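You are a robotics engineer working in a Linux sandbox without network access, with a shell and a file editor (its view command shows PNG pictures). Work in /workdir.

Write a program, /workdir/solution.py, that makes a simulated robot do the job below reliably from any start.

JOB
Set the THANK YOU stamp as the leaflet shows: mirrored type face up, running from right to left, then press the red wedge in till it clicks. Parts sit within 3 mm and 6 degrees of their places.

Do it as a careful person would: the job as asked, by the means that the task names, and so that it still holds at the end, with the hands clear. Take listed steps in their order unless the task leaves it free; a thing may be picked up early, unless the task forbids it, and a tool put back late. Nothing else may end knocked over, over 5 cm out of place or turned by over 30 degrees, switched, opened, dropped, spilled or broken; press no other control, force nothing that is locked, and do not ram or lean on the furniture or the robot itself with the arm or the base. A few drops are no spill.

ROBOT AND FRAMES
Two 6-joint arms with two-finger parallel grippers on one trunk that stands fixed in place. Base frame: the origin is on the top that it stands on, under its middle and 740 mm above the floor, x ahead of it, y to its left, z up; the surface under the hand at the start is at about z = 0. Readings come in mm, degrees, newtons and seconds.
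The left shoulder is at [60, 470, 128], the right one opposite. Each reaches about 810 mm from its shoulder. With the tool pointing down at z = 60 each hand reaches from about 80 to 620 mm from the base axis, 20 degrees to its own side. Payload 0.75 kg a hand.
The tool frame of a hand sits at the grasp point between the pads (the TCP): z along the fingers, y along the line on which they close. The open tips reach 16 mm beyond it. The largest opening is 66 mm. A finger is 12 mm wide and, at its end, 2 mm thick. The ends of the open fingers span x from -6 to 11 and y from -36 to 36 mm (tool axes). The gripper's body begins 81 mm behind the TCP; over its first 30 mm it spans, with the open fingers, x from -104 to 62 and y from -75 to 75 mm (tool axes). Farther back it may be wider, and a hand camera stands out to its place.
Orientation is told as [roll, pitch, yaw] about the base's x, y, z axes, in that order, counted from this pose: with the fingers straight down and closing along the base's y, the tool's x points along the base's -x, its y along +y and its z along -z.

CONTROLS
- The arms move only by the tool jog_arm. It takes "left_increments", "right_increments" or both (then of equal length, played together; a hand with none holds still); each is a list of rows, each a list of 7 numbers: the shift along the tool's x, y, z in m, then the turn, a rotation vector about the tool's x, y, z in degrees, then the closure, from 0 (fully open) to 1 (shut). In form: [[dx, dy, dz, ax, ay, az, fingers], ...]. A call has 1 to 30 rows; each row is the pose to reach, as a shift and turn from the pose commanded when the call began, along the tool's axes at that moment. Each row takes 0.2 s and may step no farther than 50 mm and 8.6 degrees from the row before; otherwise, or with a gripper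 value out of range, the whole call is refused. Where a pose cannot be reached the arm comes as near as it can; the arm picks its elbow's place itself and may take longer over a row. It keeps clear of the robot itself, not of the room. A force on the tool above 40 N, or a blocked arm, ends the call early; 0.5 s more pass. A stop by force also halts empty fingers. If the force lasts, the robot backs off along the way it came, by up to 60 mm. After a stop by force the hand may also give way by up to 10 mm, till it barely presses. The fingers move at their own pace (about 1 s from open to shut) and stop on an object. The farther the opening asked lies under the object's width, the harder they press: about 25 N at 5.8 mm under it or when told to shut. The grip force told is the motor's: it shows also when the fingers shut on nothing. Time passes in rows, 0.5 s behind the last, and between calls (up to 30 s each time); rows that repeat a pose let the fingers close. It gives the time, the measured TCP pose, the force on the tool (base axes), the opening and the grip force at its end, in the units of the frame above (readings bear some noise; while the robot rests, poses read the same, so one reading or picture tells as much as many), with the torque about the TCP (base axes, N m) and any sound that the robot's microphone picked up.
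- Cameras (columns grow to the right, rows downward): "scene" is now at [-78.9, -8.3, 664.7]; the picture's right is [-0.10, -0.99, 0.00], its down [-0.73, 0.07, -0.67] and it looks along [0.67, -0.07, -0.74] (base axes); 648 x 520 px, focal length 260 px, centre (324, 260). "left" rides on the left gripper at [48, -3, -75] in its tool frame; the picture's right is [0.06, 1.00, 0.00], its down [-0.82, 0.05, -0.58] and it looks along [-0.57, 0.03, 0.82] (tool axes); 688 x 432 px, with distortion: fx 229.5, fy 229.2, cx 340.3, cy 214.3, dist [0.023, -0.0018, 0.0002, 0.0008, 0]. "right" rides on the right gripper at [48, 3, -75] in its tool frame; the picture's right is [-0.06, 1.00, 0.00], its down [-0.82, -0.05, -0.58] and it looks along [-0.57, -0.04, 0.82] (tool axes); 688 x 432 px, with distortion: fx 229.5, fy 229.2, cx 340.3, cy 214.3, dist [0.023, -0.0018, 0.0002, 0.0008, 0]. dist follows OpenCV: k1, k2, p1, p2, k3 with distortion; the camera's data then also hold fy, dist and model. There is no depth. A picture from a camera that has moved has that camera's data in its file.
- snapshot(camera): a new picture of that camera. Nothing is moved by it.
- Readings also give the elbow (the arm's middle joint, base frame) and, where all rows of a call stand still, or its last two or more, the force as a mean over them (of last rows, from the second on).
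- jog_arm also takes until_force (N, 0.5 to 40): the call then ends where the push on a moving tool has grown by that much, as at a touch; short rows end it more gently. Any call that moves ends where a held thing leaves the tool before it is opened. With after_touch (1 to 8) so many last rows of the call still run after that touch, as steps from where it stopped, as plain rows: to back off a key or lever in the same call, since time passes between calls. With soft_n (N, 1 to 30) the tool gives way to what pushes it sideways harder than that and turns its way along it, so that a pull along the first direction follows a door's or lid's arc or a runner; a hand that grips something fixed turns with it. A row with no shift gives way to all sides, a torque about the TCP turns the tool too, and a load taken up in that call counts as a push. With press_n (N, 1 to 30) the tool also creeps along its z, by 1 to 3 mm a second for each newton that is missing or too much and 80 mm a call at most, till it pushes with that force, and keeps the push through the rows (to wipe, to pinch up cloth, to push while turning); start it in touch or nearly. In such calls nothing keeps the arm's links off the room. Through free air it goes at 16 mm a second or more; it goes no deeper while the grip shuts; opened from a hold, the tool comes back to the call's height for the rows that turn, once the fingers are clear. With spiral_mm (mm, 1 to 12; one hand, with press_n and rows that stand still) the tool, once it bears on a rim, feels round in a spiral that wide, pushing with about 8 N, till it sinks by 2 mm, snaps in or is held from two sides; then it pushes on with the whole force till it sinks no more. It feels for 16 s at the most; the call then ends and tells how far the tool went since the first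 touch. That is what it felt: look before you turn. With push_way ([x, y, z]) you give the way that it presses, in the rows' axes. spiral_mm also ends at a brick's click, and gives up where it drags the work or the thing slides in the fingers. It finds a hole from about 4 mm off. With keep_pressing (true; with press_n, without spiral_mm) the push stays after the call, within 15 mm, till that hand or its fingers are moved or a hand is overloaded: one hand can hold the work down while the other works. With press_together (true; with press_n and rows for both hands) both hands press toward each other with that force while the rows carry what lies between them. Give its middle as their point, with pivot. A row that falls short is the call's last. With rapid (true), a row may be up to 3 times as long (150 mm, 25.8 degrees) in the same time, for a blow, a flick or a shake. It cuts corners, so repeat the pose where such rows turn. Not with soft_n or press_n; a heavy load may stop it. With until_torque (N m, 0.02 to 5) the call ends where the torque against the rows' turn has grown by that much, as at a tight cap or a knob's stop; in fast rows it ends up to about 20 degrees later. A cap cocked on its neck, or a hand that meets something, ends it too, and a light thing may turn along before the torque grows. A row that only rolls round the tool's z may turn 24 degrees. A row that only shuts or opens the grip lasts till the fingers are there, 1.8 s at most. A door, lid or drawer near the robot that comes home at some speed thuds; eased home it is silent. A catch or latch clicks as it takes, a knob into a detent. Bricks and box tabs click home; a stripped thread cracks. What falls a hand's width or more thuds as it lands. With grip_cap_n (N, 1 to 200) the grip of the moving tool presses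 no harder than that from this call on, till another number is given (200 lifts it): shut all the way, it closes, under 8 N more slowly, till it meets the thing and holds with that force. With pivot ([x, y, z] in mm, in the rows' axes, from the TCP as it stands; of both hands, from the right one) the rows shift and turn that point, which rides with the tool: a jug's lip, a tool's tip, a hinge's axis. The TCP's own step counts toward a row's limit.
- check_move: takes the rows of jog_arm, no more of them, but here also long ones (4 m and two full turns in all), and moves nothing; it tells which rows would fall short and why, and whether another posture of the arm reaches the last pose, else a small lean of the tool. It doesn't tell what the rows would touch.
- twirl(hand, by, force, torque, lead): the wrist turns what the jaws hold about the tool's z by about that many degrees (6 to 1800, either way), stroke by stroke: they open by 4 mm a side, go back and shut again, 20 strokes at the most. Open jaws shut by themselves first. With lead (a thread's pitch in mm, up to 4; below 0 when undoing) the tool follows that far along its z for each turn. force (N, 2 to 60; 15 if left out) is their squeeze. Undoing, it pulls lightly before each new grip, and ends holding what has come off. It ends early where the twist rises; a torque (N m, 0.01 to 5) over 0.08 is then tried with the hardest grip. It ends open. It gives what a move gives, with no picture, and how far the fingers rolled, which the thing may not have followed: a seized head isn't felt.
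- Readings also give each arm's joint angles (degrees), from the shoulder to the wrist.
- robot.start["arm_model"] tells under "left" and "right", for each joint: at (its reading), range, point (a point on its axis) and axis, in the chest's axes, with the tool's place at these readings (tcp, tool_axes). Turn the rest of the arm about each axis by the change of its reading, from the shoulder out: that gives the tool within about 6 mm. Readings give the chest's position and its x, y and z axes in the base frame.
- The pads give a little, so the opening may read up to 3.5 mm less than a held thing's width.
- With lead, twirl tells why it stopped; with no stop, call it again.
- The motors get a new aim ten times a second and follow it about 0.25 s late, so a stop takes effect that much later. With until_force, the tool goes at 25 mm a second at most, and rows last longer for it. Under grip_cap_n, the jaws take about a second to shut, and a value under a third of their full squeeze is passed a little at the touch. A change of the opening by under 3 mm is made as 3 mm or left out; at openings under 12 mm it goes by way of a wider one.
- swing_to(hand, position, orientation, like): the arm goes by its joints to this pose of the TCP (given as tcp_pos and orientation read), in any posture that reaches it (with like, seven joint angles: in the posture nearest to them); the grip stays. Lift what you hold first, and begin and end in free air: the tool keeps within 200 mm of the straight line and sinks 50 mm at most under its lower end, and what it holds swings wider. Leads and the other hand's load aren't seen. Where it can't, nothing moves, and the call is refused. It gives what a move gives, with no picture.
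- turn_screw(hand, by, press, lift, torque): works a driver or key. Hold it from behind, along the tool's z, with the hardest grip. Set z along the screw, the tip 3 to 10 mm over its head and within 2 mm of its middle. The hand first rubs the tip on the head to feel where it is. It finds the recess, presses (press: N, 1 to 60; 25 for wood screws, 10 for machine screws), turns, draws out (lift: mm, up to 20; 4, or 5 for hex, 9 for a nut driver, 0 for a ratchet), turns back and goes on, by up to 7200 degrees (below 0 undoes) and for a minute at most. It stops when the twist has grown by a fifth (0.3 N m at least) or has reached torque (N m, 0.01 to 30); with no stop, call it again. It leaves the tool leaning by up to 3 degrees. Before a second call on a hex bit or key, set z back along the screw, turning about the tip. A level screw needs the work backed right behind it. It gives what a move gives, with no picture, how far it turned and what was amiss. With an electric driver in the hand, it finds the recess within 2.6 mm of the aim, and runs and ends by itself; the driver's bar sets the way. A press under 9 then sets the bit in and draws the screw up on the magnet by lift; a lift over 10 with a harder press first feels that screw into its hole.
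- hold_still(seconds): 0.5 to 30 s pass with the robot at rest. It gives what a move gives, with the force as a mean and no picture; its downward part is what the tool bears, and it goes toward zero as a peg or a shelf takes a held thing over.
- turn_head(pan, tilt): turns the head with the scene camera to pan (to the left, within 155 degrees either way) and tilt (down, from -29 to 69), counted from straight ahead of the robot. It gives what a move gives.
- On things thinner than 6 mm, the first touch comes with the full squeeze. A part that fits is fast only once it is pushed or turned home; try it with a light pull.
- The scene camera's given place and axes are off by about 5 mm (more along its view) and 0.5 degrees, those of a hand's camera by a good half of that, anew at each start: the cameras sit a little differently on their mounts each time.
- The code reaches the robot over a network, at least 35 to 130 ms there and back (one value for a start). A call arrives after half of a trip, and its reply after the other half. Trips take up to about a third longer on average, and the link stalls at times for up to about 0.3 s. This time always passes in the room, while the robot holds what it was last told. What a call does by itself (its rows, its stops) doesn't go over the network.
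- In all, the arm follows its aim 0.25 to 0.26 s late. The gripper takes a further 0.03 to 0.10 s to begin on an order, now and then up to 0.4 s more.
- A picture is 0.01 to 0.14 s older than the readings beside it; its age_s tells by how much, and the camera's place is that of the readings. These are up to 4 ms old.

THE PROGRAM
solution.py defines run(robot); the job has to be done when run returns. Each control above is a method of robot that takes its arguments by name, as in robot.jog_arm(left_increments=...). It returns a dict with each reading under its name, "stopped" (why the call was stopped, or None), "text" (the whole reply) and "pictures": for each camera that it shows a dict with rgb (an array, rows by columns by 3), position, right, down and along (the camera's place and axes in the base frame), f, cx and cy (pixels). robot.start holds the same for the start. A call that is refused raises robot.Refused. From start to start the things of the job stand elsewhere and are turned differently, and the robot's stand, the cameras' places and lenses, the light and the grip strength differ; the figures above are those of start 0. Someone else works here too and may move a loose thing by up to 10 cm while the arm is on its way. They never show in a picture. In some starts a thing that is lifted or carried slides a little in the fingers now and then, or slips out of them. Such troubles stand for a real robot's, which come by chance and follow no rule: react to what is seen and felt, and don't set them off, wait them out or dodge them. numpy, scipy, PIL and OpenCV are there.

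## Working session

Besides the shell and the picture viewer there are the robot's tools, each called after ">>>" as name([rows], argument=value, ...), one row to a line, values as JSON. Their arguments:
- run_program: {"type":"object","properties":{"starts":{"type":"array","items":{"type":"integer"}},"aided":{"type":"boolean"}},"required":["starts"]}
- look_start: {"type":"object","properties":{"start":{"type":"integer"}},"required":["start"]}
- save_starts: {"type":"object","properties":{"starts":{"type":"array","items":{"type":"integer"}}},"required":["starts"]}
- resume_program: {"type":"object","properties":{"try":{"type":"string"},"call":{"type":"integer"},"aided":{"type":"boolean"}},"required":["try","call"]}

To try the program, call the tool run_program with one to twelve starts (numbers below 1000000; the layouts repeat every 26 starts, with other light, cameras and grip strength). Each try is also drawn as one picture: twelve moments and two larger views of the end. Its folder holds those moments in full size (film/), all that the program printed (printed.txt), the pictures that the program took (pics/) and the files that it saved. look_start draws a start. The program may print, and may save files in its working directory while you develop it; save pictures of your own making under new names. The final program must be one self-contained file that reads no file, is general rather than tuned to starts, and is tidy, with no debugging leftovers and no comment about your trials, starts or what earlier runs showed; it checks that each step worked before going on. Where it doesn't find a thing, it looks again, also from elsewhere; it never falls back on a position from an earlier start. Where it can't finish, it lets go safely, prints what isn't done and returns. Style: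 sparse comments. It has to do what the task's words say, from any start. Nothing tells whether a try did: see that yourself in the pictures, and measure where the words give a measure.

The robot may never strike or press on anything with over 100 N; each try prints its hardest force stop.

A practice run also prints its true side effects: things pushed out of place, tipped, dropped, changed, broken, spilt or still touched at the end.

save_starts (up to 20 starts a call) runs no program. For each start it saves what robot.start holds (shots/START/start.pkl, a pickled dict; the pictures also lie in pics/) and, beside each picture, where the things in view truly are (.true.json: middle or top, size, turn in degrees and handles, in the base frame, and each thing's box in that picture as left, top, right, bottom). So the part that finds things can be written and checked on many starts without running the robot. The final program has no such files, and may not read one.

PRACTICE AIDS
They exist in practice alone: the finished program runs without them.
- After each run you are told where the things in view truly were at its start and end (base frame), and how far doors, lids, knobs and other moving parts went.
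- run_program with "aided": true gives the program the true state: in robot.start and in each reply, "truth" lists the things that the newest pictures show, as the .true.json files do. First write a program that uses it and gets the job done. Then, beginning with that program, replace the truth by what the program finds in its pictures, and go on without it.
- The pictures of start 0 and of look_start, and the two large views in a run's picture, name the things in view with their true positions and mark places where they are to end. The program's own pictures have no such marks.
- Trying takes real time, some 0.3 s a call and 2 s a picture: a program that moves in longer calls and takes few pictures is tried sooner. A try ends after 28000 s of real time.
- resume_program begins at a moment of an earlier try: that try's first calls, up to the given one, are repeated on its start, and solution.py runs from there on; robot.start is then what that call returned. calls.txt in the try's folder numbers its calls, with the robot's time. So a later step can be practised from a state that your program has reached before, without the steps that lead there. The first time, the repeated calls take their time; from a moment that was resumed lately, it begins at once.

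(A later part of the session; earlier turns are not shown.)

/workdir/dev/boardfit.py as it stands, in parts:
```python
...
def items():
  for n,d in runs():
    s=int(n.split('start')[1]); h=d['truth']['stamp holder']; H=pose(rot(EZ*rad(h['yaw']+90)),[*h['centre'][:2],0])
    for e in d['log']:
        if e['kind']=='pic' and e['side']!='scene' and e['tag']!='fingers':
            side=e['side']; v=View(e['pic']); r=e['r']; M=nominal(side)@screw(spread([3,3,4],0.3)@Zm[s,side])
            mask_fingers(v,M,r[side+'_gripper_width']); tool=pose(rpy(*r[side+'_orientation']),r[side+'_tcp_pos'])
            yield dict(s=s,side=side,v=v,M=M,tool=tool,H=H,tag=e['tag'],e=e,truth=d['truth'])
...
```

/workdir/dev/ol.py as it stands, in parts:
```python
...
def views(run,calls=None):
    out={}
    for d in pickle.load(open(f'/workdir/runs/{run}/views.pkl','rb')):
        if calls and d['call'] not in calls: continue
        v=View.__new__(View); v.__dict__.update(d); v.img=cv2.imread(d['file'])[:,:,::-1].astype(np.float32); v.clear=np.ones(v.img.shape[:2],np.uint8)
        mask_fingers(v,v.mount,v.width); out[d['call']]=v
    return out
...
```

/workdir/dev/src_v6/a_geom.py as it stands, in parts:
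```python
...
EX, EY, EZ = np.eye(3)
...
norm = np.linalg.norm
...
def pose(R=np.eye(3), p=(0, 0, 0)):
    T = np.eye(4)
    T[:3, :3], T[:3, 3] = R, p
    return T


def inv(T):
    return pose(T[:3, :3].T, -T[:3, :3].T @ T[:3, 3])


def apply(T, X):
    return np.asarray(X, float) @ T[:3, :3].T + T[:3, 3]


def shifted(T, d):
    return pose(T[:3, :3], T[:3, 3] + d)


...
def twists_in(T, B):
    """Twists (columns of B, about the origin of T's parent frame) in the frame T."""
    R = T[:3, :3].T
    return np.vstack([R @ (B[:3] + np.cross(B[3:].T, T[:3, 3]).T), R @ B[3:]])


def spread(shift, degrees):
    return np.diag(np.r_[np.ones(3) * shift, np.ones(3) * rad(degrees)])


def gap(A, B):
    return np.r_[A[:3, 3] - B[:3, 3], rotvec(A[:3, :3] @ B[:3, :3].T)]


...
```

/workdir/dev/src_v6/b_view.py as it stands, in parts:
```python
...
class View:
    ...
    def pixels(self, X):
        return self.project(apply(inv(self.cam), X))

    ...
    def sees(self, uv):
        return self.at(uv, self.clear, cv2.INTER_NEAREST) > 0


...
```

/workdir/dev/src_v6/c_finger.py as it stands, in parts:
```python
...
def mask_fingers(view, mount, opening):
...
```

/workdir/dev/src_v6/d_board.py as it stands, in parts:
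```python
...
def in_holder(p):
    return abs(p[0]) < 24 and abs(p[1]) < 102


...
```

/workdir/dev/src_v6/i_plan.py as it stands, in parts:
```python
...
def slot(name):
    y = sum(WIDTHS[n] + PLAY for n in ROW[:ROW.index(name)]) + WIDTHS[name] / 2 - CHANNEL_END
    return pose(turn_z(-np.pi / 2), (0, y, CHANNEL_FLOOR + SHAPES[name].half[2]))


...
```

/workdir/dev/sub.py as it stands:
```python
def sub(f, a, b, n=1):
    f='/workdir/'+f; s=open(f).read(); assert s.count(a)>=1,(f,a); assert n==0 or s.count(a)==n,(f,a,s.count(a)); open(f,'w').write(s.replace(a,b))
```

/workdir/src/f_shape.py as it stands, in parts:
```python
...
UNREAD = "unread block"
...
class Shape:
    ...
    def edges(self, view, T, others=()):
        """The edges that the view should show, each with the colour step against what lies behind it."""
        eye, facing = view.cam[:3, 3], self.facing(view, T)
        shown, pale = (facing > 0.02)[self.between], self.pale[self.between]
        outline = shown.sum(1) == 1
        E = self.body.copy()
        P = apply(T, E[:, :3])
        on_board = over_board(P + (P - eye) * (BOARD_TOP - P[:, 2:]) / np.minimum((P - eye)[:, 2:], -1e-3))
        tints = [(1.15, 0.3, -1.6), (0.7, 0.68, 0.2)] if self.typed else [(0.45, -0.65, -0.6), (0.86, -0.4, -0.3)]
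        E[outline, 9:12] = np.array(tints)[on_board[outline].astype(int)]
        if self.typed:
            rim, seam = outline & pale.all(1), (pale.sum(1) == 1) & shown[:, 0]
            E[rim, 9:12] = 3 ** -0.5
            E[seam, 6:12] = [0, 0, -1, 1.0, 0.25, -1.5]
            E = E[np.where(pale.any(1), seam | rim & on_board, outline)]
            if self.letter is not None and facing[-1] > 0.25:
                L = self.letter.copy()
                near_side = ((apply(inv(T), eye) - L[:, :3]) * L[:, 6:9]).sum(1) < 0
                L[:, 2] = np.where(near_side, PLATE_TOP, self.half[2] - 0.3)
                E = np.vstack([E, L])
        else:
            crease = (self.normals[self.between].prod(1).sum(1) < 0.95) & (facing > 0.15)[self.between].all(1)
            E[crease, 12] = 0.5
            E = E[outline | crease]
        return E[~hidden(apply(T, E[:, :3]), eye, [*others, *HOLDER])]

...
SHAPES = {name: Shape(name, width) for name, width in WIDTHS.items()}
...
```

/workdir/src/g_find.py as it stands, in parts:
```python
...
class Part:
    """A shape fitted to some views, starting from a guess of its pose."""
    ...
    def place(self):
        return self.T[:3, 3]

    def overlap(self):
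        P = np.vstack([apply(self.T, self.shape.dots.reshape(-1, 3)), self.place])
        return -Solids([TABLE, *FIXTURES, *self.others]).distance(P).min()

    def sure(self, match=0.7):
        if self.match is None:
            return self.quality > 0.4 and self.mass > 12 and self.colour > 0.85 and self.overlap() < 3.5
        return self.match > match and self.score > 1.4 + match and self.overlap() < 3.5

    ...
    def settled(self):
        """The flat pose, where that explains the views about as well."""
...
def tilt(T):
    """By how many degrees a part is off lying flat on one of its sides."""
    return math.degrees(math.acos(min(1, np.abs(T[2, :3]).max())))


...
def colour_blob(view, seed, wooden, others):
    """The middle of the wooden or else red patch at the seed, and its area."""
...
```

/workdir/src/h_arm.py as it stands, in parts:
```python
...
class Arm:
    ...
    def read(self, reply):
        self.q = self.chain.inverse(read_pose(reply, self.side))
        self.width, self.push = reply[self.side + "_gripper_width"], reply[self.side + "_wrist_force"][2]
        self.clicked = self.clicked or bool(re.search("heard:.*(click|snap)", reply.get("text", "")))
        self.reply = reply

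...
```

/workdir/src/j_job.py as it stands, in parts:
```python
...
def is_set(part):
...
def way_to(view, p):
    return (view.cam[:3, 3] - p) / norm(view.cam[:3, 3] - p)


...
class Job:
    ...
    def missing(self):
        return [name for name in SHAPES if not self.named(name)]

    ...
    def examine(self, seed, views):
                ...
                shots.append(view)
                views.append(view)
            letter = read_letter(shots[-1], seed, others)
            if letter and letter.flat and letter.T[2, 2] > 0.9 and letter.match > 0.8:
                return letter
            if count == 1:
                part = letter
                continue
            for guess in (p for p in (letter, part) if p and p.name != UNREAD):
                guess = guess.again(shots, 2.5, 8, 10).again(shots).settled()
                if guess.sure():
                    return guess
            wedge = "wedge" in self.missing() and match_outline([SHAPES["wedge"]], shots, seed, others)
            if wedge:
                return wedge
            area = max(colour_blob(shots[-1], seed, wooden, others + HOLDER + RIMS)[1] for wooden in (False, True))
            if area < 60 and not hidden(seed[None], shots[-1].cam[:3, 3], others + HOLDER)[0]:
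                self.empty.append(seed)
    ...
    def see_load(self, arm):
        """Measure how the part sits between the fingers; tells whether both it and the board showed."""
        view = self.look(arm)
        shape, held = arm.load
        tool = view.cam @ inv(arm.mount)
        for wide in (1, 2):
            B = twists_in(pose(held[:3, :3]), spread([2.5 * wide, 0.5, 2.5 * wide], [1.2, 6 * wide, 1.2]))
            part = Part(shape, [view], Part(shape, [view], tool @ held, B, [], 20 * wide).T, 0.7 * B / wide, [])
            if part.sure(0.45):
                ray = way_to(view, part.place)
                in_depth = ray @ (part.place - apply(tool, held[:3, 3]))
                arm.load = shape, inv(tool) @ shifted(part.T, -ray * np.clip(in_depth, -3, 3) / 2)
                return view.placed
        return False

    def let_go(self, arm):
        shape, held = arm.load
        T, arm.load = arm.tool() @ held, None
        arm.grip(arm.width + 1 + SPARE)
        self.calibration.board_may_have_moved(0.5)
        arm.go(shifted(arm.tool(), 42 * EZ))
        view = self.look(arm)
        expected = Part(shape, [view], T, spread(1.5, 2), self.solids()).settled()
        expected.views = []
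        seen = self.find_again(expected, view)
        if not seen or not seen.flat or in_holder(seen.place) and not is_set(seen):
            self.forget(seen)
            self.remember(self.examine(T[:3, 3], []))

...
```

View /tmp/w/c.png

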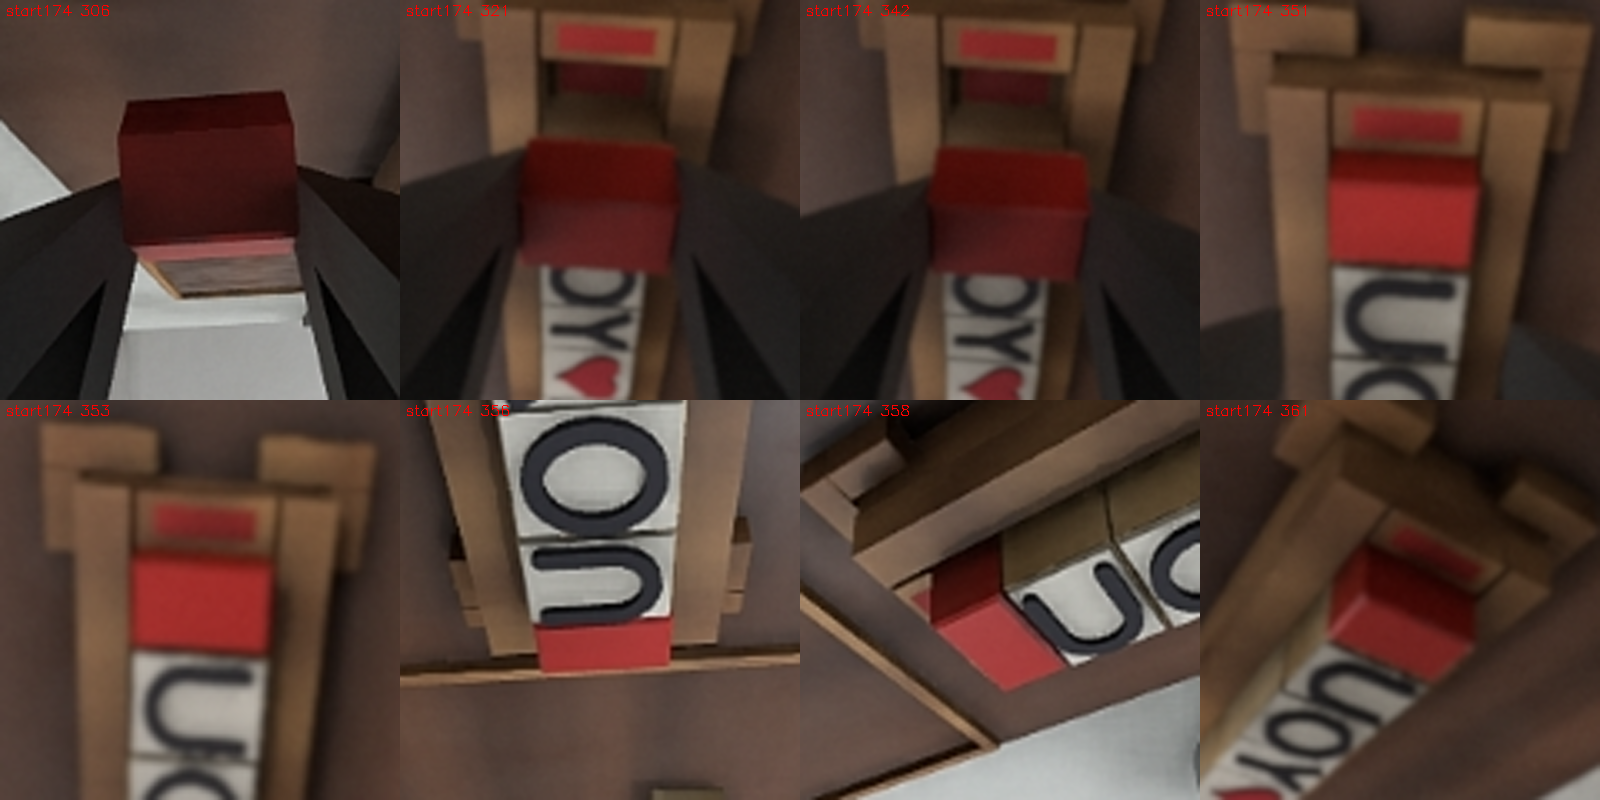

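```bash
cd /tmp/w; cat > /tmp/w/d1.py <<'EOF'
import sys,pickle,cv2,numpy as np,glob
exec(''.join(open(f).read() for f in sorted(glob.glob('/workdir/src/[a-i]*.py'))))
def load(run,call):
    d=next(v for v in pickle.load(open(f'/workdir/runs/{run}/views.pkl','rb')) if v['call']==call)
    v=View(dict(rgb=cv2.imread(d['file'])[:,:,::-1].copy(),f=d['focal'][0],fy=d['focal'][1],cx=d['centre'][0],cy=d['centre'][1],dist=d['dist'],right=d['cam'][:3,0],down=d['cam'][:3,1],along=d['cam'][:3,2],position=d['cam'][:3,3]))
    mask_fingers(v,d['mount'],d['width'])
    return v,d
def show(p): return f"{p.place.round(1)} tilt{tilt(p.T):.0f} zz{p.T[2,2]:.2f} q{p.quality:.2f} mass{p.mass:.0f} col{p.colour:.2f} ov{p.overlap():.1f} flat{p.flat}"
R='032_start174'
for c in (289,306,321,323,325,342,344):
    view,d=load(R,c); shape=SHAPES[d['load'][0]]; held=d['load'][1]
    tool = view.cam @ inv(d['mount'])
    for wide in (1,2):
        B = twists_in(pose(held[:3, :3]), spread([2.5 * wide, 0.5, 2.5 * wide], [1.2, 6 * wide, 1.2]))
        part = Part(shape, [view], Part(shape, [view], tool @ held, B, [], 20 * wide).T, 0.7 * B / wide, [])
        print(c,wide,d['placed'],show(part),gap(part.T,tool@held).round(2))
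vs=[load(R,c) for c in (351,353,356,358,361)]
d=vs[1][1]; others=[(T,SHAPES[n].box) for n,T in d['parts'].items() if n!='wedge' and n in SHAPES]
T=pose(slot('wedge')[:3,:3],(0,84.7,32.5))
for v,_ in vs: print(_['call'],show(Part(SHAPES['wedge'],[v],T,spread(1.5,2),others)))
for k in (2,3,4):
    V=[v for v,_ in vs[1:1+k]]
    print(k,show(Part(SHAPES['wedge'],V,T,spread(1.5,2),others)), colour_blob(V[-1],np.array([0.1,83.7,31.6]),False,others))
EOF
OMP_NUM_THREADS=1 python d1.py
```

```text
289 1 True [-51.  -89.5  35.4] tilt2 zz0.04 q0.59 mass23 col1.00 ov-17.7 flatFalse [1.18 0.03 0.7  0.   0.04 0.  ]
289 2 True [-51.  -89.5  35.4] tilt2 zz0.04 q0.59 mass23 col1.00 ov-17.7 flatFalse [1.18 0.02 0.7  0.   0.04 0.  ]
306 1 True [64.2  0.2 34.6] tilt3 zz1.00 q0.31 mass11 col1.00 ov-16.0 flatFalse [-0.05  0.51 -2.01 -0.05 -0.   -0.  ]
306 2 True [64.2  0.7 34.5] tilt3 zz1.00 q0.32 mass11 col1.00 ov-15.9 flatFalse [-0.01  0.97 -2.11 -0.05 -0.    0.  ]
321 1 True [-0.8 85.7 62.9] tilt1 zz1.00 q0.41 mass12 col1.00 ov-20.0 flatFalse [ 0.03 -0.27  0.19 -0.02 -0.   -0.  ]
321 2 True [-0.8 85.7 62.9] tilt1 zz1.00 q0.41 mass12 col1.00 ov-20.0 flatFalse [ 0.03 -0.29  0.17 -0.02 -0.   -0.  ]
323 1 True [-1.9 88.7 67.4] tilt0 zz1.00 q0.39 mass11 col1.00 ov-20.0 flatFalse [ 0.08 -0.43  0.03 -0.03 -0.   -0.  ]
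323 2 True [-1.9 88.7 67.4] tilt0 zz1.00 q0.41 mass12 col1.00 ov-20.0 flatFalse [ 0.06 -0.39  0.08 -0.03 -0.   -0.  ]
325 1 True [66.9 47.1 38. ] tilt2 zz1.00 q0.41 mass11 col1.00 ov-19.4 flatFalse [-0.02 -0.53 -0.   -0.03 -0.   -0.  ]
325 2 True [66.9 47.1 38. ] tilt2 zz1.00 q0.41 mass11 col1.00 ov-19.4 flatFalse [-0.01 -0.57 -0.06 -0.03 -0.   -0.  ]
342 1 True [ 1.1 84.8 63.7] tilt1 zz1.00 q0.47 mass16 col1.00 ov-20.0 flatFalse [ 0.24  0.64 -0.5  -0.03  0.    0.  ]
342 2 True [ 1.  84.8 63.7] tilt1 zz1.00 q0.47 mass16 col1.00 ov-20.0 flatFalse [ 0.22  0.63 -0.52 -0.03  0.    0.  ]
344 1 True [-0.2 85.2 59.2] tilt0 zz1.00 q0.54 mass18 col1.00 ov-19.1 flatFalse [-0.01  0.12  0.17  0.   -0.   -0.  ]
344 2 True [-0.2 85.3 59.3] tilt0 zz1.00 q0.54 mass18 col1.00 ov-19.1 flatFalse [-0.01  0.17  0.25 -0.   -0.   -0.  ]
351 [-0.2 84.8 31.9] tilt0 zz1.00 q0.68 mass20 col0.95 ov1.3 flatFalse
353 [ 0.1 84.6 31.9] tilt0 zz1.00 q0.41 mass16 col1.00 ov1.6 flatFalse
356 [-0.2 84.9 32.2] tilt0 zz1.00 q0.71 mass16 col1.00 ov1.2 flatFalse
358 [-0.  84.3 31.9] tilt1 zz1.00 q0.55 mass14 col1.00 ov1.9 flatFalse
361 [-0.  84.7 32.1] tilt0 zz1.00 q0.45 mass13 col0.98 ov1.5 flatFalse
2 [-0.1 84.7 32.4] tilt0 zz1.00 q0.50 mass31 col1.00 ov1.4 flatFalse (array([-0.17215367, 89.99506995, 38.57024759]), 167.1875)
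3 [-0.1 83.6 33. ] tilt0 zz1.00 q0.51 mass45 col1.00 ov2.5 flatFalse (array([-0.53622067, 88.7534273 , 35.0458727 ]), 321.875)
4 [ 0.1 84.4 31.9] tilt1 zz1.00 q0.44 mass51 col0.99 ov1.7 flatFalse (array([ 5.2987566 , 87.88305956, 30.55014613]), 221.875)
```

```bash
cd /tmp/w; ls /workdir/runs/*/views.pkl | wc -l; ls /workdir/runs/*/views.pkl | cut -d/ -f4 | tr '\n' ' '; export OMP_NUM_THREADS=1; (for n in 164 165 166 167 168 169; do timeout 250 python /workdir/dev/replay.py 032_start$n 2>&1 | tail -1; done) & (for n in 170 171 172 173 175; do timeout 250 python /workdir/dev/replay.py 032_start$n 2>&1 | tail -1; done); wait
```

```text
49
010_start1 010_start14 010_start20 010_start4 011_start13 011_start7 013_start1 013_start13 013_start14 013_start7 016_start0 016_start1 016_start20 016_start22 016_start3 016_start7 016_start8 016_start9 025_start1 025_start11 025_start4 025_start9 027_start51 029_start130 029_start131 029_start132 029_start133 029_start134 029_start135 029_start136 029_start137 029_start138 029_start139 029_start140 029_start141 030_start141 030_start142 030_start143 030_start144 030_start145 030_start146 030_start147 030_start148 030_start149 030_start150 030_start151 030_start152 031_start162 032_start174 032_start164 61
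032_start170 77
032_start165 70
032_start171 60
032_start166 65
032_start167 73
032_start172 83
032_start168 67
032_start169 70
032_start173 72
032_start175 78
```

```bash
cd /tmp/w; cat > /tmp/w/d2.py <<'EOF'
import sys,pickle,cv2,numpy as np,glob,os
src=''.join(open(f).read() for f in sorted(glob.glob('/workdir/src/[a-i]*.py')))
src=src.replace("[(0.45, -0.65, -0.6), (0.86, -0.4, -0.3)]","WT")
exec(src)
def load(d):
    v=View(dict(rgb=cv2.imread(d['file'])[:,:,::-1].copy(),f=d['focal'][0],fy=d['focal'][1],cx=d['centre'][0],cy=d['centre'][1],dist=d['dist'],right=d['cam'][:3,0],down=d['cam'][:3,1],along=d['cam'][:3,2],position=d['cam'][:3,3]))
    mask_fingers(v,d['mount'],d['width'])
    return v
TS=[[(0.45, -0.65, -0.6), (0.86, -0.4, -0.3)],[(0.45, -0.65, -0.6), (0.75, -0.5, -0.42)],[(0.45, -0.65, -0.6), (0.65, -0.57, -0.5)],[(0.45, -0.65, -0.6), (0.45, -0.65, -0.6)]]
res={'held':[], 'slot':[], 'free':[]}
for f in sorted(glob.glob('/workdir/runs/0[23][0-9]*/views.pkl')):
    if f.split('/')[3]<'029': continue
    for d in pickle.load(open(f,'rb')):
        tr=d['truth'].get('wedge')
        if tr is None or not d['placed']: continue
        shape=SHAPES['wedge']
        if d['load'] and d['load'][0]=='wedge':
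            view=load(d); held=d['load'][1]; tool=view.cam@inv(d['mount']); row=[]
            for WT in TS:
                B = twists_in(pose(held[:3, :3]), spread([2.5, 0.5, 2.5], [1.2, 6, 1.2]))
                part = Part(shape, [view], Part(shape, [view], tool @ held, B, [], 20).T, 0.7 * B, [])
                ray = way_to(view, part.place) if 0 else (view.cam[:3,3]-part.place)/norm(view.cam[:3,3]-part.place)
                in_depth = ray @ (part.place - apply(tool, held[:3, 3]))
                p=part.place-ray*np.clip(in_depth,-3,3)/2
                row.append((part.quality,part.mass,*(p-tr[:3,3]),part.sure(0.45)))
            res['held'].append(row)
        elif not d['load'] and 'wedge' in d['parts'] and norm(d['parts']['wedge'][:3,3]-tr[:3,3])<4:
            view=load(d); T=d['parts']['wedge']
            if not(norm(view.cam[:3,3]-T[:3,3])<220 and view.sees(view.pixels(T[None,:3,3]+np.array(list(itertools.product((-17, 17), (-17, 17), (-10, 14)))))).all()): continue
            others=[(T_,SHAPES[n].box) for n,T_ in d['parts'].items() if n!='wedge' and n in SHAPES]; row=[]
            for WT in TS:
                part=Part(shape,[view],Part(shape,[view],T,spread(2.5,4),others,10).T,spread(2,4),others).settled()
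                row.append((part.quality,part.mass,*(part.place-tr[:3,3]),part.sure(0.6)))
            res['slot' if in_holder(T[:3,3]) else 'free'].append(row)
for k,v in res.items():
    v=np.array(v,float); print(k,len(v))
    for i in range(len(TS)):
        a=v[:,i]; print('  ',TS[i][1],'q',np.percentile(a[:,0],[2,10,50]).round(2),'mass',np.percentile(a[:,1],[2,10,50]).round(0),'rms',np.sqrt((a[:,2:5]**2).mean(0)).round(2),'max',np.abs(a[:,2:5]).max(0).round(1),'sure',a[:,5].mean().round(3))
EOF
OMP_NUM_THREADS=1 python d2.py
```

```text
Traceback (most recent call last):
  File "/tmp/w/d2.py", line 27, in <module>
    elif not d['load'] and 'wedge' in d['parts'] and norm(d['parts']['wedge'][:3,3]-tr[:3,3])<4:
                                                                                    ~~^^^^^^
TypeError: tuple indices must be integers or slices, not tuple
```

```bash
cd /tmp/w; grep -n "def true_at" -A12 /workdir/dev/tail.py
```

```text
31:def true_at(name):
32-    if name not in TRUTH or 'holder' not in TRUTH: return None
33-    h, t = TRUTH['holder'], TRUTH[name]; H = pose(turn_z(rad(h['yaw'] + 90)), [*h['centre'][:2], 0])
34-    return apply(inv(H), [*t['centre'][:2], np.mean(t['foot_top_z'])]), t['yaw'] - h['yaw'] - 90, t['tilt']
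35-def show(x):
36-    if isinstance(x, Part):
37-        t = true_at(x.name); s = '<%s %s yaw%.0f tilt%.0f %s m%.2f q%.2f n%d' % (x.name, x.place.round(1), math.degrees(math.atan2(x.T[1, 0], x.T[0, 0])), math.degrees(math.acos(min(1, x.T[2, 2]))), 'flat' * int(x.flat), x.match or 0, x.quality, len(x.views))
38-        return s + ('' if t is None else ' | err %s yaw%.0f tilt%.0f' % ((x.place - t[0]).round(1), (t[1] + 180) % 360 - 180, t[2])) + '>'
39-    if isinstance(x, Move): return '<%s %s cost%.1f open%.0f %s %s>' % (x.arm.side, x.key, x.cost, x.opening, 'FINAL' if x.final else 'aside', show(x.target))
40-    if isinstance(x, Arm): return x.side
41-    if isinstance(x, View): return 'view%s%s' % (x.cam[:3, 3].round(0), '' if getattr(x, 'placed', True) else ' UNPLACED')
42-    if isinstance(x, np.ndarray) and x.shape == (4, 4): return '%s az%.0f lean%.0f' % (x[:3, 3].round(1), math.degrees(math.atan2(x[1, 0], x[0, 0])), math.degrees(math.acos(min(1, abs(x[2, 2])))))
43-    if isinstance(x, np.ndarray): return str(x.round(1))
```

```bash
cd /tmp/w; sed -i 's/tr\[:3,3\]/tr[0]/g' d2.py; OMP_NUM_THREADS=1 python d2.py
```

```text
held 129
   (0.86, -0.4, -0.3) q [0.23 0.31 0.58] mass [ 8. 10. 18.] rms [0.52 0.69 0.78] max [1.2 2.3 3.2] sure 0.814
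   (0.75, -0.5, -0.42) q [0.34 0.45 0.59] mass [10. 13. 19.] rms [0.52 0.69 0.73] max [1.3 1.6 2.1] sure 0.922
   (0.65, -0.57, -0.5) q [0.38 0.44 0.53] mass [10. 13. 18.] rms [0.52 0.72 0.79] max [1.3 1.7 2.2] sure 0.938
   (0.45, -0.65, -0.6) q [0.26 0.36 0.5 ] mass [ 7. 11. 16.] rms [0.54 0.75 0.82] max [1.8 1.7 2.7] sure 0.791
slot 73
   (0.86, -0.4, -0.3) q [0.31 0.4  0.52] mass [14. 17. 21.] rms [0.53 0.84 1.39] max [2.2 2.  3.9] sure 0.89
   (0.75, -0.5, -0.42) q [0.38 0.43 0.54] mass [16. 18. 21.] rms [0.45 0.83 1.29] max [1.5 2.3 3. ] sure 0.945
   (0.65, -0.57, -0.5) q [0.33 0.37 0.46] mass [13. 15. 19.] rms [0.48 0.91 1.26] max [1.5 2.3 2. ] sure 0.795
   (0.45, -0.65, -0.6) q [0.25 0.33 0.42] mass [ 8. 12. 17.] rms [0.6  1.04 1.24] max [1.8 2.4 2. ] sure 0.63
free 141
   (0.86, -0.4, -0.3) q [0.43 0.53 0.64] mass [24. 30. 36.] rms [0.57 0.74 0.  ] max [1.8 1.7 0. ] sure 0.993
   (0.75, -0.5, -0.42) q [0.48 0.53 0.64] mass [26. 30. 35.] rms [0.56 0.74 0.  ] max [1.9 1.7 0. ] sure 1.0
   (0.65, -0.57, -0.5) q [0.42 0.48 0.59] mass [23. 28. 33.] rms [0.56 0.73 0.  ] max [1.9 1.7 0. ] sure 0.986
   (0.45, -0.65, -0.6) q [0.29 0.34 0.45] mass [16. 18. 24.] rms [0.58 0.76 0.29] max [1.5 2.1 3.5] sure 0.688
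```

```bash
cd /workdir; cp -r src dev/src_v7; cat > /tmp/w/e.py <<'EOF'
import sys; sys.path.insert(0,'/workdir/dev')
from sub import sub
sub('src/f_shape.py','(0.86, -0.4, -0.3)]','(0.75, -0.5, -0.43)]')
sub('src/g_find.py','''    def sure(self, match=0.7):
        if self.match is None:
            return self.quality > 0.4 and self.mass > 12 and self.colour > 0.85 and self.overlap() < 3.5
''','''    def sure(self, match=0.7, quality=0.4):
        if self.match is None:
            return self.quality > quality and self.mass > 30 * quality and self.colour > 0.85 and self.overlap() < 3.5
''')
sub('src/j_job.py','if part.sure(0.45):','if part.sure(0.45, 0.4 if shape.typed else 0.3):')
sub('src/j_job.py','''            for guess in (p for p in (letter, part) if p and p.name != UNREAD):
''','''            guesses = [p for p in (letter, part) if p and p.name != UNREAD]
            if "wedge" in self.missing() and norm(seed - slot("wedge")[:3, 3]) < 25:
                guesses.append(Part(SHAPES["wedge"], shots, shifted(slot("wedge"), 2 * EZ), spread(1.5, 2), others))
            for guess in guesses:
''')
sub('src/j_job.py','''        if not seen or not seen.flat or in_holder(seen.place) and not is_set(seen):
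''','''        if not seen or not (is_set(seen) and (seen.flat or not shape.typed) if in_holder(seen.place) else seen.flat):
''')
EOF
python /tmp/w/e.py; ./build.sh; awk 'length>120' src/*.py; cat src/i_plan.py
```

```text
1942 solution.py


# Planning: which hand takes a part how, and where it sets it down

GRIP_ANGLES = [a + 90 * k for k in range(4) for a in (0, 12, 24, 40, 45, 50, 66, 78)]
SPOTS = [*itertools.product((-54, 66), (-90, -45, 0, 45, 90)), *itertools.product((-40, 15, 70), (-165, 165))]
STANCE_RANKS = ((0,), (1, 4), (2, 5), (3,))
HALF_TURN = pose(turn_z(np.pi))
HOVER, SPARE, PLAY = 45, 7, 0.3


def slot(name):
    y = sum(WIDTHS[n] + PLAY for n in ROW[:ROW.index(name)]) + WIDTHS[name] / 2 - CHANNEL_END
    return pose(turn_z(-np.pi / 2), (0, y, CHANNEL_FLOOR + SHAPES[name].half[2]))


def all_grips():
    """(closing axis, tool pose) in a part's frame; grips from the top keep a little to the row's open end."""
    out = []
    for k, start in ((1, -EZ), (0, -EZ), (2, -EX)):
        for y, angle in itertools.product((np.eye(3)[k], -np.eye(3)[k]), GRIP_ANGLES):
            z = rot(np.eye(3)[k] * rad(angle)) @ start
            top = z[2] ** 2
            tip = (1.5 - 3.5 * top) * z - 2 * EX * top ** 2 * (k == 1)
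            out.append((k, tip_at(np.array([np.cross(y, z), y, z]).T, tip)))
    return out


GRIPS = all_grips()


def lean_cost(T):
    lean = math.degrees(math.acos(max(-1, min(1, -T[2, 2]))))
    return (lean / 22) ** 2 if lean < 53 else np.inf


def tight_cost(clearance):
    return 1.5 / (clearance + 0.5) if clearance > 0 else np.inf


@dataclass(eq=False)
class Move:
    arm: Arm
    grip: np.ndarray
    span: float
    cost: float
    key: tuple = ()
    opening: float = 0.0
    target: np.ndarray = None
    final: bool = False


class Planner:
    def __init__(self, arms, shape, room, failed=(), anyhow=False):
        self.arms, self.shape, self.room, self.failed, self.anyhow = arms, shape, room, failed, anyhow
        self.flips = (HERE, HALF_TURN)[:1 + shape.twofold]
        self.staged = {}

    def take_cost(self, move, T):
        """What the pick costs for its tightness; sets the opening."""
        tool, costs = T @ move.grip, {}
        shut = move.arm.clearance(tool, move.span, self.room)
        for opening, penalty in ((move.span + 12, 0), (move.span + 7, 0.7), (move.span + 4.5, 2)):
            clearance = min(move.arm.clearance(backed(tool, d), opening, self.room) for d in (0, 9, 20, HOVER))
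            costs[opening] = tight_cost(min(clearance, shut)) + penalty
            if clearance > min(1.5, shut):
                break
        move.opening = min(costs, key=costs.get)
        return min(costs.values())

    def put_cost(self, arm, tool, span):
        cost = lean_cost(tool) + max(arm.strain(tool), arm.strain(shifted(tool, 50 * EZ)))
        if cost < np.inf:
            cost += tight_cost(min(arm.clearance(shifted(tool, h * EZ), span + extra, self.room)
                                   for h, extra in ((0, 0), (0, SPARE), (12, SPARE), (40, SPARE))))
        return cost

    def reach_cost(self, move, T):
        tool = T @ move.grip
        cost = lean_cost(tool) + (0, 4, np.inf)[min(2, self.failed.count(move.key))]
        if cost < np.inf:
            cost += max(map(move.arm.strain, (tool, backed(tool, HOVER), raised(tool, 70))))
        return cost

    def moves(self):
        for (f, flip), arm, (g, (k, G)) in itertools.product(enumerate(self.flips), self.arms, enumerate(GRIPS)):
            yield flip, k, Move(arm, flip @ G, 2 * self.shape.half[k], k == 2, (self.shape.name, arm.side, f, g))

    def plain_moves(self):
        return (move for flip, _, move in self.moves() if flip is HERE)

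    def endings(self):
        """The grips with which the part can be set in its slot."""
        out = []
        for flip, k, move in self.moves():
            target = slot(self.shape.name if self.shape.name in ROW else "K") @ flip
            if k == 1 and lean_cost(target @ move.grip) < 1.5:
                cost = self.put_cost(move.arm, target @ move.grip, move.span)
                out.append(replace(move, cost=cost, target=target, final=True))
        return [move for move in out if move.cost < np.inf]

    def direct(self, T):
        best = None
        for cost, move in sorted(((m.cost + self.reach_cost(m, T), m) for m in self.endings), key=lambda o: o[0]):
            if cost < (best.cost if best else np.inf):
                move = replace(move)
                move.cost = cost + self.take_cost(move, T) + self.roll_cost(move, T, move.target)
                best = move if move.cost < (best.cost if best else np.inf) else best
        return best

    @staticmethod
    def roll_cost(move, A, B):
        return 0.3 * abs(move.arm.joints(A @ move.grip)[5] - move.arm.joints(B @ move.grip)[5])

    def stages(self, rank):
        """The free poses of this rank on the board, with a guess of what the next move will cost from there."""
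        if rank not in self.staged:
            spots = [p for p in SPOTS if self.room.distance(np.array([[*p, 33.0]]), 40)[0] > 23]
            poses = [pose(turn_z(rad(a)) @ R, (*p, BOARD_TOP - (self.shape.corners @ R[2]).min()))
                     for R in (STANCES[i] for i in STANCE_RANKS[rank]) for p in spots for a in range(0, 360, 30)]
            slant = 0.707 if rank == 3 else -0.707
            onward = self.endings if rank == 0 else [m for m in self.plain_moves() if abs(m.grip[2, 2] - slant) < 0.01]
            costs = [min((m.cost + self.reach_cost(m, T) + (self.roll_cost(m, T, m.target) if m.final else 0)
                          for m in onward), default=np.inf) + 0.5 * (abs(T[1, 3]) > 100) for T in poses]
            costs = np.minimum(costs, 20 if self.anyhow else np.inf)
            self.staged[rank] = [(cost, T) for cost, T in zip(costs, poses) if cost < np.inf]
        return self.staged[rank]

    def aside(self, takes, ranks=4):
        """The cheapest way to set the part on the board, as upright as can be and fit to be taken on from there."""
        for rank in range(ranks if self.anyhow or self.endings else 0):
            options = []
            for move, (cost, T) in itertools.product(takes, self.stages(rank)):
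                if T[2, :3] @ move.grip[:3, 2] < -0.6 and abs(T[2, :3] @ move.grip[:3, 1]) < 0.2:
                    tool = T @ move.grip
                    options.append((cost + move.cost + 4, lean_cost(tool) + move.arm.strain(tool), move, T))
            best, useful = None, {}
            for cost, guess, move, T in sorted(options, key=lambda o: o[0] + o[1]):
                if cost + guess >= (best.cost - 1 if best else np.inf):
                    break
                cost += self.put_cost(move.arm, T @ move.grip, move.span)
                if cost < (best.cost if best else np.inf):
                    if id(T) not in useful and len(useful) < (12 if rank else 60):
                        useful[id(T)] = self.anyhow or self.leads_on(T, rank)
                    best = replace(move, cost=cost, target=T) if useful.get(id(T)) else best
            if best:
                return replace(best, cost=best.cost + 30 * rank)
        return None

    def leads_on(self, T, rank):
        """Whether the part gets further from this pose, even if it comes to rest a little turned."""
        turned = (pose(turn_z(rad(a)) @ T[:3, :3], T[:3, 3]) for a in (-6, 6))
        return all(self.aside(self.takes(P), rank) if rank else self.direct(P) for P in turned)

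    def takes(self, T, cramped=False):
        """The grips that can take the part; where it is cramped, also shallow ones and those by one end."""
        out = []
        for plain in (m for m in self.plain_moves() if lean_cost(T @ m.grip) < np.inf):
            along = np.cross(T[2, :3], plain.grip[:3, 1])
            along *= np.abs(along) @ self.shape.half
            for share, rise in itertools.product((0, -0.4, 0.4, -0.75, 0.75), (0, 3)) if cramped else [(0, 0)]:
                move = replace(plain, grip=shifted(plain.grip, share * along + rise * T[2, :3]),
                               key=plain.key + (share, rise) * bool(share or rise))
                move.cost += self.reach_cost(move, T) + 5 * share ** 2 + 0.5 * rise
                move.cost += self.take_cost(move, T) if move.cost < np.inf else 0
                out.append(move)
        return [move for move in out if move.cost < np.inf]

    def plan(self, T, cramped=False):
        direct = self.direct(T) if self.shape.name in ROW else None
        if direct and direct.cost < 6:
            return direct
        return min(filter(None, (direct, self.aside(self.takes(T, cramped)))), key=lambda m: m.cost, default=None)
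```

```bash
cd /workdir; cat src/h_arm.py; W=200 dev/nv.sh 032_start172 0 470 'MISHAP|survey|examine|afresh|plan' | head -70
```

```text
# Moving an arm; poses are the tool's true poses in the board's frame

OPEN = 66.0
FINGER = np.array([(x, y, TIP[2] - d, 0.6 + 0.04 * d) for d in (0, 3, 6, 9, 12, 16, 20, 26, 34, 42, 50, 58, 66, 75, 84)
                   for x in np.linspace(max(-0.36 * d, -25), min(9.5 + 0.25 * d, 26.5), 3 + d // 20)
                   for y in (0.095 * d - 0.5, min(1.3 + 0.42 * d, 25.5))])
BODY = np.array([(x, y, -81, 5) for x in np.linspace(-104, 62, 10) for y in np.linspace(-75, 75, 9)]
                + [(x, y, -66, 5) for x in (38, 50, 62) for y in (-20, 0, 20)]
                + [(x, y, -135, 8) for x in (-108, -30, 62) for y in (-75, 0, 75)])


class Mishap(Exception):
    """A step that went wrong; the job takes stock and goes on from there."""


def facing(azimuth, lean=0):
    """The tool pointing down with its camera toward the azimuth, and lowered on that side by lean (degrees)."""
    return turn_z(rad(azimuth)) @ turn_y(rad(lean)) @ np.diag([1.0, -1.0, -1.0])


def tip_at(R, p):
    return pose(R, p - R @ TIP)


def backed(T, distance):
    return shifted(T, -distance * T[:3, 2])


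def raised(T, height):
    return shifted(T, EZ * max(0, height - apply(T, TIP)[2]))


def eased(length):
    steps = np.r_[0.6, np.ones(max(0, math.ceil(length - 1.4))), 0.6, 0.2]
    return np.cumsum(steps) / steps.sum()


def partway(A, B, t=0.5):
    g = gap(B, A) * t
    return pose(rot(g[3:]) @ A[:3, :3], A[:3, 3] + g[:3])


def line(A, B, step=25):
    g = gap(B, A)
    return [partway(A, B, t) for t in eased(max(norm(g[:3]) / step, norm(g[3:]) / rad(6)))]


class Arm:
    def __init__(self, robot, side, calibration):
        self.robot, self.side, self.calibration = robot, side, calibration
        self.chain = calibration.chains[side]
        self.bias, self.opening, self.load, self.mount = np.zeros(6), OPEN, None, None
        self.parked = self.synced = self.calibrated = self.clicked = False
        self.read(robot.start)
        self.aim = self.chain.forward(self.q)

    def read(self, reply):
        self.q = self.chain.inverse(read_pose(reply, self.side))
        self.width, self.push = reply[self.side + "_gripper_width"], reply[self.side + "_wrist_force"][2]
        self.clicked = self.clicked or bool(re.search("heard:.*(click|snap)", reply.get("text", "")))
        self.reply = reply

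    def tool(self):
        return self.calibration.tool(self.side, self.q)

    def joints(self, T):
        return self.calibration.joints(self.side, T)

    def strain(self, T):
        return self.chain.strain(self.joints(T))

    def clearance(self, T, opening, room):
        """The room to spare round the arm at this pose, beyond what each of its parts needs."""
        finger = FINGER + [0, opening / 2, 0, 0]
        near = np.vstack([finger, finger * [1, -1, 1, 1]])
        base, offsets, _ = self.calibration.frames[self.side]
        _, elbow, wrist = self.chain.links(self.joints(T) + offsets)
        forearm = apply(base, wrist + np.outer([0, 0.2, 0.4], elbow - wrist))
        return min(min((room.distance(apply(T, P[:, :3])) - P[:, 3]).min() for P in (near, BODY)),
                   room.distance(forearm, 70).min() - 52)

    def arc(self, A, B):
        a, b = self.joints(A), self.joints(B)
        coarse = [self.calibration.tool(self.side, a + (b - a) * t) for t in np.linspace(0, 1, 7)]
        steps = np.array([gap(*pair) for pair in zip(coarse, coarse[1:])])
        out = []
        for t in eased(6 * max(norm(steps[:, :3], axis=1).max() / 38, norm(steps[:, 3:], axis=1).max() / rad(7.4))):
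            T = self.calibration.tool(self.side, a + (b - a) * t)
            out.append(shifted(T, EZ * (apply(A, TIP) * (1 - t) + apply(B, TIP) * t - apply(T, TIP))[2]))
        return out

    def is_free(self, way, opening, room, margin):
        """Whether the arm and its load get along the way; the margin narrows toward its ends."""
        for T in (T for A, B in zip(way, way[1:]) for T in (partway(A, B), B)):
            from_ends = min(norm(gap(T, end) * [1, 1, 1, 100, 100, 100]) for end in (way[0], way[-1]))
            if self.clearance(T, opening, room) <= min(margin, 0.2 * from_ends):
                return False
            if self.load and room.distance(apply(T @ self.load[1], self.load[0].corners)).min() <= 3:
                return False
        return True

    def route(self, goal, room, opening):
        """A free way that rises, crosses and comes down on the goal, or None."""
        here = self.tool()
        free = np.array([-10, -170 * self.chain.sign, 0])
        for margin, height in itertools.product((12, 4), (66, 95, 150)):
            a, b = raised(here, height), raised(shifted(goal, 8 * EZ), height)
            mid = free + EZ * max(a[2, 3], b[2, 3])
            for vias in ([], [pose(b[:3, :3], a[:3, 3])], [pose(a[:3, :3], b[:3, 3])], [pose(a[:3, :3], mid)],
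                         [pose(b[:3, :3], mid)], [pose(a[:3, :3], mid), pose(b[:3, :3], mid)]):
                stops = [a, *vias, b]
                if any(self.strain(T) == np.inf for T in stops[1:]):
                    continue
                way = [T for pair in zip(stops, stops[1:]) for T in self.arc(*pair)]
                if self.is_free([a, *way], opening, room, margin):
                    return line(here, a) * bool(a[2, 3] > here[2, 3] + 1) + way + line(b, goal)
        return None

    def follow(self, poses, opening=None):
        """Go through the poses, leading each joint by its friction."""
        self.parked = False
        last, way, aims = self.q, np.zeros(6), []
        for T in poses:
            q = self.joints(T)
            moves = np.abs(q - last) > rad(0.02)
            way, last = np.where(moves, np.sign(q - last), way), np.where(moves, q, last)
            middle, band = self.chain.friction(q)
            aims.append(self.chain.forward(q - middle + way * band - self.bias))
        self.send(aims, opening)
        return self.q - q

    def send(self, aims, opening=None):
        self.opening = self.opening if opening is None else opening
        while aims:
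            rows, last, back = [], self.aim, inv(self.aim)
            before = np.zeros(6)
            while aims and len(rows) < 30 and norm(before[3:]) < rad(150):
                row = gap(back @ aims[0], HERE)
                if norm((row - before)[:3]) > 49 or norm((row - before)[3:]) > rad(8.5):
                    aims = [partway(last, aims[0]), *aims]
                    continue
                rows.append(row)
                before, last, aims = row, aims[0], aims[1:]
            self.read(self.robot.jog_arm(**self.increments(rows)))
            self.aim = last
            if self.reply["stopped"] or "out of reach" in self.reply["text"]:
                self.aim, self.synced = self.chain.forward(self.q), False
                raise Mishap(self.reply["stopped"] or "a pose is out of reach")

    def reaches(self, poses):
        """Whether the robot's own guard lets the arm go through these poses."""
        aims = [self.chain.forward(q - self.chain.friction(q)[0] - self.bias) for q in map(self.joints, poses)]
        rows = [gap(inv(self.aim) @ aim, HERE) for aim in aims]
        return "fall short" not in self.robot.check_move(**self.increments(rows))["text"]

    def increments(self, rows):
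        closure = 1 - self.opening / OPEN
        return {self.side + "_increments": [np.r_[r[:3] / 1000, np.degrees(r[3:]), closure].tolist() for r in rows]}

    def travel(self, goal, room, opening=None):
        opening = self.opening if opening is None else opening
        if self.load is None and opening < self.opening and self.clearance(goal, self.opening, room) < 0:
            self.grip(opening)
        way = self.route(goal, room, max(opening, self.width) if self.load is None else self.width)
        if way is None:
            raise Mishap("there is no free way")
        self.learn(self.follow(way, opening), goal)

    def learn(self, error, goal):
        if norm(self.miss(goal)) > 15 or self.miss(goal)[2] > 4 and self.push > 9:
            raise Mishap("something is in the arm's way")
        self.bias = np.clip(self.bias + 0.6 * error, -rad(1.5), rad(1.5))

    def miss(self, goal):
        return apply(self.tool(), TIP) - apply(goal, TIP)

    def go(self, goal, step=25):
        self.follow(line(self.tool(), goal, step))

    def lower(self, goal, within):
        """Come down on the goal in free air, and do it again while it is missed sideways."""
        way = line(self.tool(), goal, 14)
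        for lenience in (1, 1, 1.2, 1.5, 1.8, 2):
            self.learn(self.follow(way), goal)
            if norm(self.miss(goal)[:2]) < within * lenience:
                break
            way = [shifted(goal, h * EZ) for h in (6, 7, 4, 1, 0)]

    def grip(self, opening):
        self.send([self.aim], opening)

    def press(self):
        """Push straight down, harder step by step till it clicks, and ease off by the same way."""
        def height(q):
            return apply(self.chain.forward(q), TIP)[2]
        start, top, way = self.aim, height(self.q), [self.aim]
        give = np.array([top - height(self.q + d) for d in np.eye(6) * 1e-4]) / 1e-4 / JOINT_STIFFNESS
        for force in range(4, 48, 4):
            sunk = shifted(start, EZ * max(-10, min(0, height(self.q) - top)))
            way.append(self.chain.forward(self.chain.inverse(sunk) + force * give))
            self.send(way[-1:] * 3)
            if self.clicked or self.push > 30:
                break
        self.send(way[-2::-1])

    def lift(self):
        """Rise clear of the work after a mishap, and make the commanded pose known again."""
        rise = max(5, 80 - apply(self.tool(), TIP)[2])
        out = (self.aim[:3, 3] - self.chain.shoulder) * [1, 1, 0]
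        self.send(line(self.aim, shifted(self.aim, rise * (EZ + out / 300 * (norm(out) < 175)))))
        self.bias = np.zeros(6)
        if not self.synced:
            self.swing(self.chain.forward(self.q - self.chain.friction(self.q)[0]))

    def swing(self, T):
        """Go by the joints to a pose in the base frame; afterwards the commanded pose is known."""
        angles = Rotation.from_matrix(T[:3, :3] @ DOWN).as_euler("xyz", degrees=True)
        like = np.insert(np.degrees(self.chain.inverse(T)), 2, 0)
        self.read(self.robot.swing_to(hand=self.side, position=T[:3, 3].tolist(), orientation=angles.tolist(),
                                      like=like.tolist()))
        self.aim, self.synced = T, True

    def park(self, room):
        if not self.parked:
            T = parking(self.side)
            way = self.route(self.calibration.tool(self.side, self.chain.inverse(T)), room(), OPEN)
            self.follow(way[:-3] if way else line(self.tool(), raised(self.tool(), 150)), OPEN)
            if not way:
                self.swing(T)
            self.parked = True


def read_pose(reply, side):
    R = Rotation.from_euler("xyz", reply[side + "_orientation"], degrees=True).as_matrix() @ DOWN
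    return pose(R, reply[side + "_tcp_pos"])


def parking(side):
    s = 1 if side == "left" else -1
    return pose(turn_z(rad(-25 * s)) @ DOWN, (230, 380 * s, 240))
 4 3.5 > survey T
 11 16.9 examine [12.4 -213.8 20.5] -> <K [15.2 -212.3 20.5] yaw-53 tilt0 flat m0.97 q0.80 n1 | err [0.2 -0.3 0.] yaw-53 tilt0> (0.8s)
 11 16.9 examine [57. -213.8 20.5] -> <L [55.2 -213.2 20.5] yaw-88 tilt0 flat m0.94 q0.85 n1 | err [0.2 -0.2 0.] yaw-87 tilt0> 
 13 19.3 examine [-5. -270.9 20.5] -> <A [-7.8 -279.1 20.5] yaw-107 tilt0 flat m0.97 q0.73 n1 | err [0.2 -0.1 -0.] yaw-107 tilt0> 
 13 19.3 examine [-37.3 -203.8 20.5] -> <H [-33.9 -204.3 20.5] yaw50 tilt0 flat m0.97 q0.68 n1 | err [0.1 -0.3 -0.] yaw-130 tilt0> 
 18 29.1 examine [-73.5 -321.5 12.5] -> <wedge [-70.8 -327.5 7.] yaw-131 tilt90 flat m0.00 q0.70 n2 | err [0.2 -0.5 0.] yaw76 tilt90> (1.7s)
 22 38.9 examine [74.9 -336.6 12.5] -> <U [77.3 -339.2 9.3] yaw84 tilt90 flat m0.96 q0.63 n2 | err [0.3 -0.2 -0.2] yaw-139 tilt90> (1.1s)
 29 54.2 examine [42.2 151.1 20.5] -> <N [43.8 150.2 20.5] yaw157 tilt0 flat m0.96 q0.69 n1 | err [-0.2 0.2 0.] yaw157 tilt0> (0.9s)
 31 56.5 examine [-24.9 210.7 20.5] -> <E [-25. 213.2 20.5] yaw-95 tilt0 flat m0.95 q0.72 n1 | err [0. 0.2 0.] yaw-95 tilt0> 
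 31 56.5 examine [49.6 240.5 20.5] -> <T [52. 241.2 20.5] yaw176 tilt0 flat m0.97 q0.67 n1 | err [0. 0.2 0.] yaw176 tilt0> 
 33 59.6 examine [127.7 229. 12.5] -> <O [136.6 234.4 12.5] yaw127 tilt0 flat m0.97 q0.64 n1 | err [0.6 0.4 -0.] yaw-56 tilt0> 
 35 62.8 examine [-0.6 334.6 12.5] -> <Y [4.3 341.1 12.5] yaw-83 tilt0 flat m0.97 q0.59 n1 | err [0.3 0.1 -0.] yaw-82 tilt0> 
 35 62.8 examine [-40.8 334.6 12.5] -> <heart [-39.5 337.8 12.5] yaw119 tilt0 flat m0.98 q0.71 n1 | err [0.5 0.8 -0.] yaw119 tilt0> 
 35 62.8 plan [52. 241.2 20.5] az176 lean0 False -> <left ('T', 'left', 0, 32) cost1.8 open36 FINAL [0. -84.5 32.5] az-90 lean0> 
 52 84.7 > survey H
 54 89.2 plan [-33.9 -204.3 20.5] az50 lean0 False -> <right ('H', 'right', 1, 32) cost0.9 open36 FINAL [0. -66.7 32.5] az90 lean0> 
 72 112.9 > survey A
 74 117.0 plan [-7.8 -279.1 20.5] az-107 lean0 False -> <right ('A', 'right', 0, 0) cost1.0 open36 FINAL [0. -47.4 32.5] az-90 lean0> 
 93 143.8 > survey N
 95 148.1 plan [43.8 150.2 20.5] az157 lean0 False -> <left ('N', 'left', 1, 0) cost0.9 open36 FINAL [0. -28.6 32.5] az90 lean0> 
115 175.2 > survey K
117 179.1 plan [15.2 -212.3 20.5] az-53 lean0 False -> <right ('K', 'right', 0, 0) cost2.8 open36 FINAL [0. -10.3 32.5] az-90 lean0> 
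136 204.0 > survey heart
138 208.3 plan [-39.5 337.8 12.5] az119 lean0 False -> <left ('heart', 'left', 0, 63) cost2.3 open36 FINAL [0. 9.5 32.5] az-90 lean0> 
158 237.2 > survey Y
160 241.7 plan [4.3 341.1 12.5] az-83 lean0 False -> <left ('Y', 'left', 0, 32) cost1.0 open36 FINAL [0. 28.8 32.5] az-90 lean0> 
177 265.4 > survey O
179 269.9 plan [136.6 234.4 12.5] az127 lean0 False -> <left ('O', 'left', 1, 32) cost0.5 open36 FINAL [0. 47.6 32.5] az90 lean0> 
197 294.3 > survey U
199 298.8 plan [77.3 -339.2 9.3] az84 lean90 False -> <right ('U', 'right', 0, 37) cost13.3 open36 aside [66. 0. 20.5] az-90 lean0> 
201 305.4 > survey U
210 329.9 examine [4.5 -361.8 12.5] -> <U [6.4 -364.1 9.3] yaw43 tilt90 flat m0.94 q0.61 n3 | err [1.4 -1.1 -0.2] yaw-124 tilt90> (2.4s)
210 329.9 plan [6.4 -364.1 9.3] az43 lean90 False -> <right ('U', 'right', 0, 189) cost78.2 open37 aside [-54. -90. 19.8] az-150 lean90> (13.6s)
224 366.7 plan [-53.8 -90.3 19.8] az-150 lean90 False -> <right ('U', 'right', 0, 189) cost48.3 open37 aside [-54. 90. 17.3] az-30 lean90> (2.8s)
239 393.4 plan [-53.8 88.8 17.3] az-160 lean90 False -> <left ('U', 'left', 0, 36) cost13.4 open36 aside [-54. 45. 20.5] az-120 lean0> 
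259 435.8 plan [-55. 44.9 20.5] az-120 lean0 False -> <left ('U', 'left', 0, 32) cost0.7 open36 FINAL [0. 67.9 32.5] az-90 lean0> 
277 458.3 > survey wedge
279 462.8 plan [-70.8 -327.5 7.] az-131 lean90 False -> <right ('wedge', 'right', 0, 155) cost78.6 open33 aside [-54. -90. 20.] az-150 lean90> (14.2s)
293 501.0 plan [-53.5 -89.1 20.] az-150 lean90 False -> <right ('wedge', 'right', 0, 189) cost48.8 open33 aside [-54. 90. 15.] az-30 lean90> (2.2s)
309 534.7 plan [-52.6 90.3 15.] az174 lean90 False -> <left ('wedge', 'left', 0, 37) cost14.4 open36 aside [66. 0. 18.5] az90 lean0> 
331 583.4 examine [66.7 -0.8 19.1] -> <wedge [66.5 -1.8 18.5] yaw89 tilt0 flat m0.00 q0.53 n2 | err [0.5 -0.8 0.] yaw90 tilt0> (2.0s)
331 583.4 plan [66.5 -1.8 18.5] az89 lean0 False -> <left ('wedge', 'left', 1, 32) cost1.4 open36 FINAL [0. 84.7 30.5] az90 lean0> 
367 639.3 examine [-0.1 67.3 32.5] -> <U [-0.2 67. 32.5] yaw-90 tilt0 flat m0.96 q0.60 n1 | err [-0.2 0. -0.] yaw-90 tilt0> 
```

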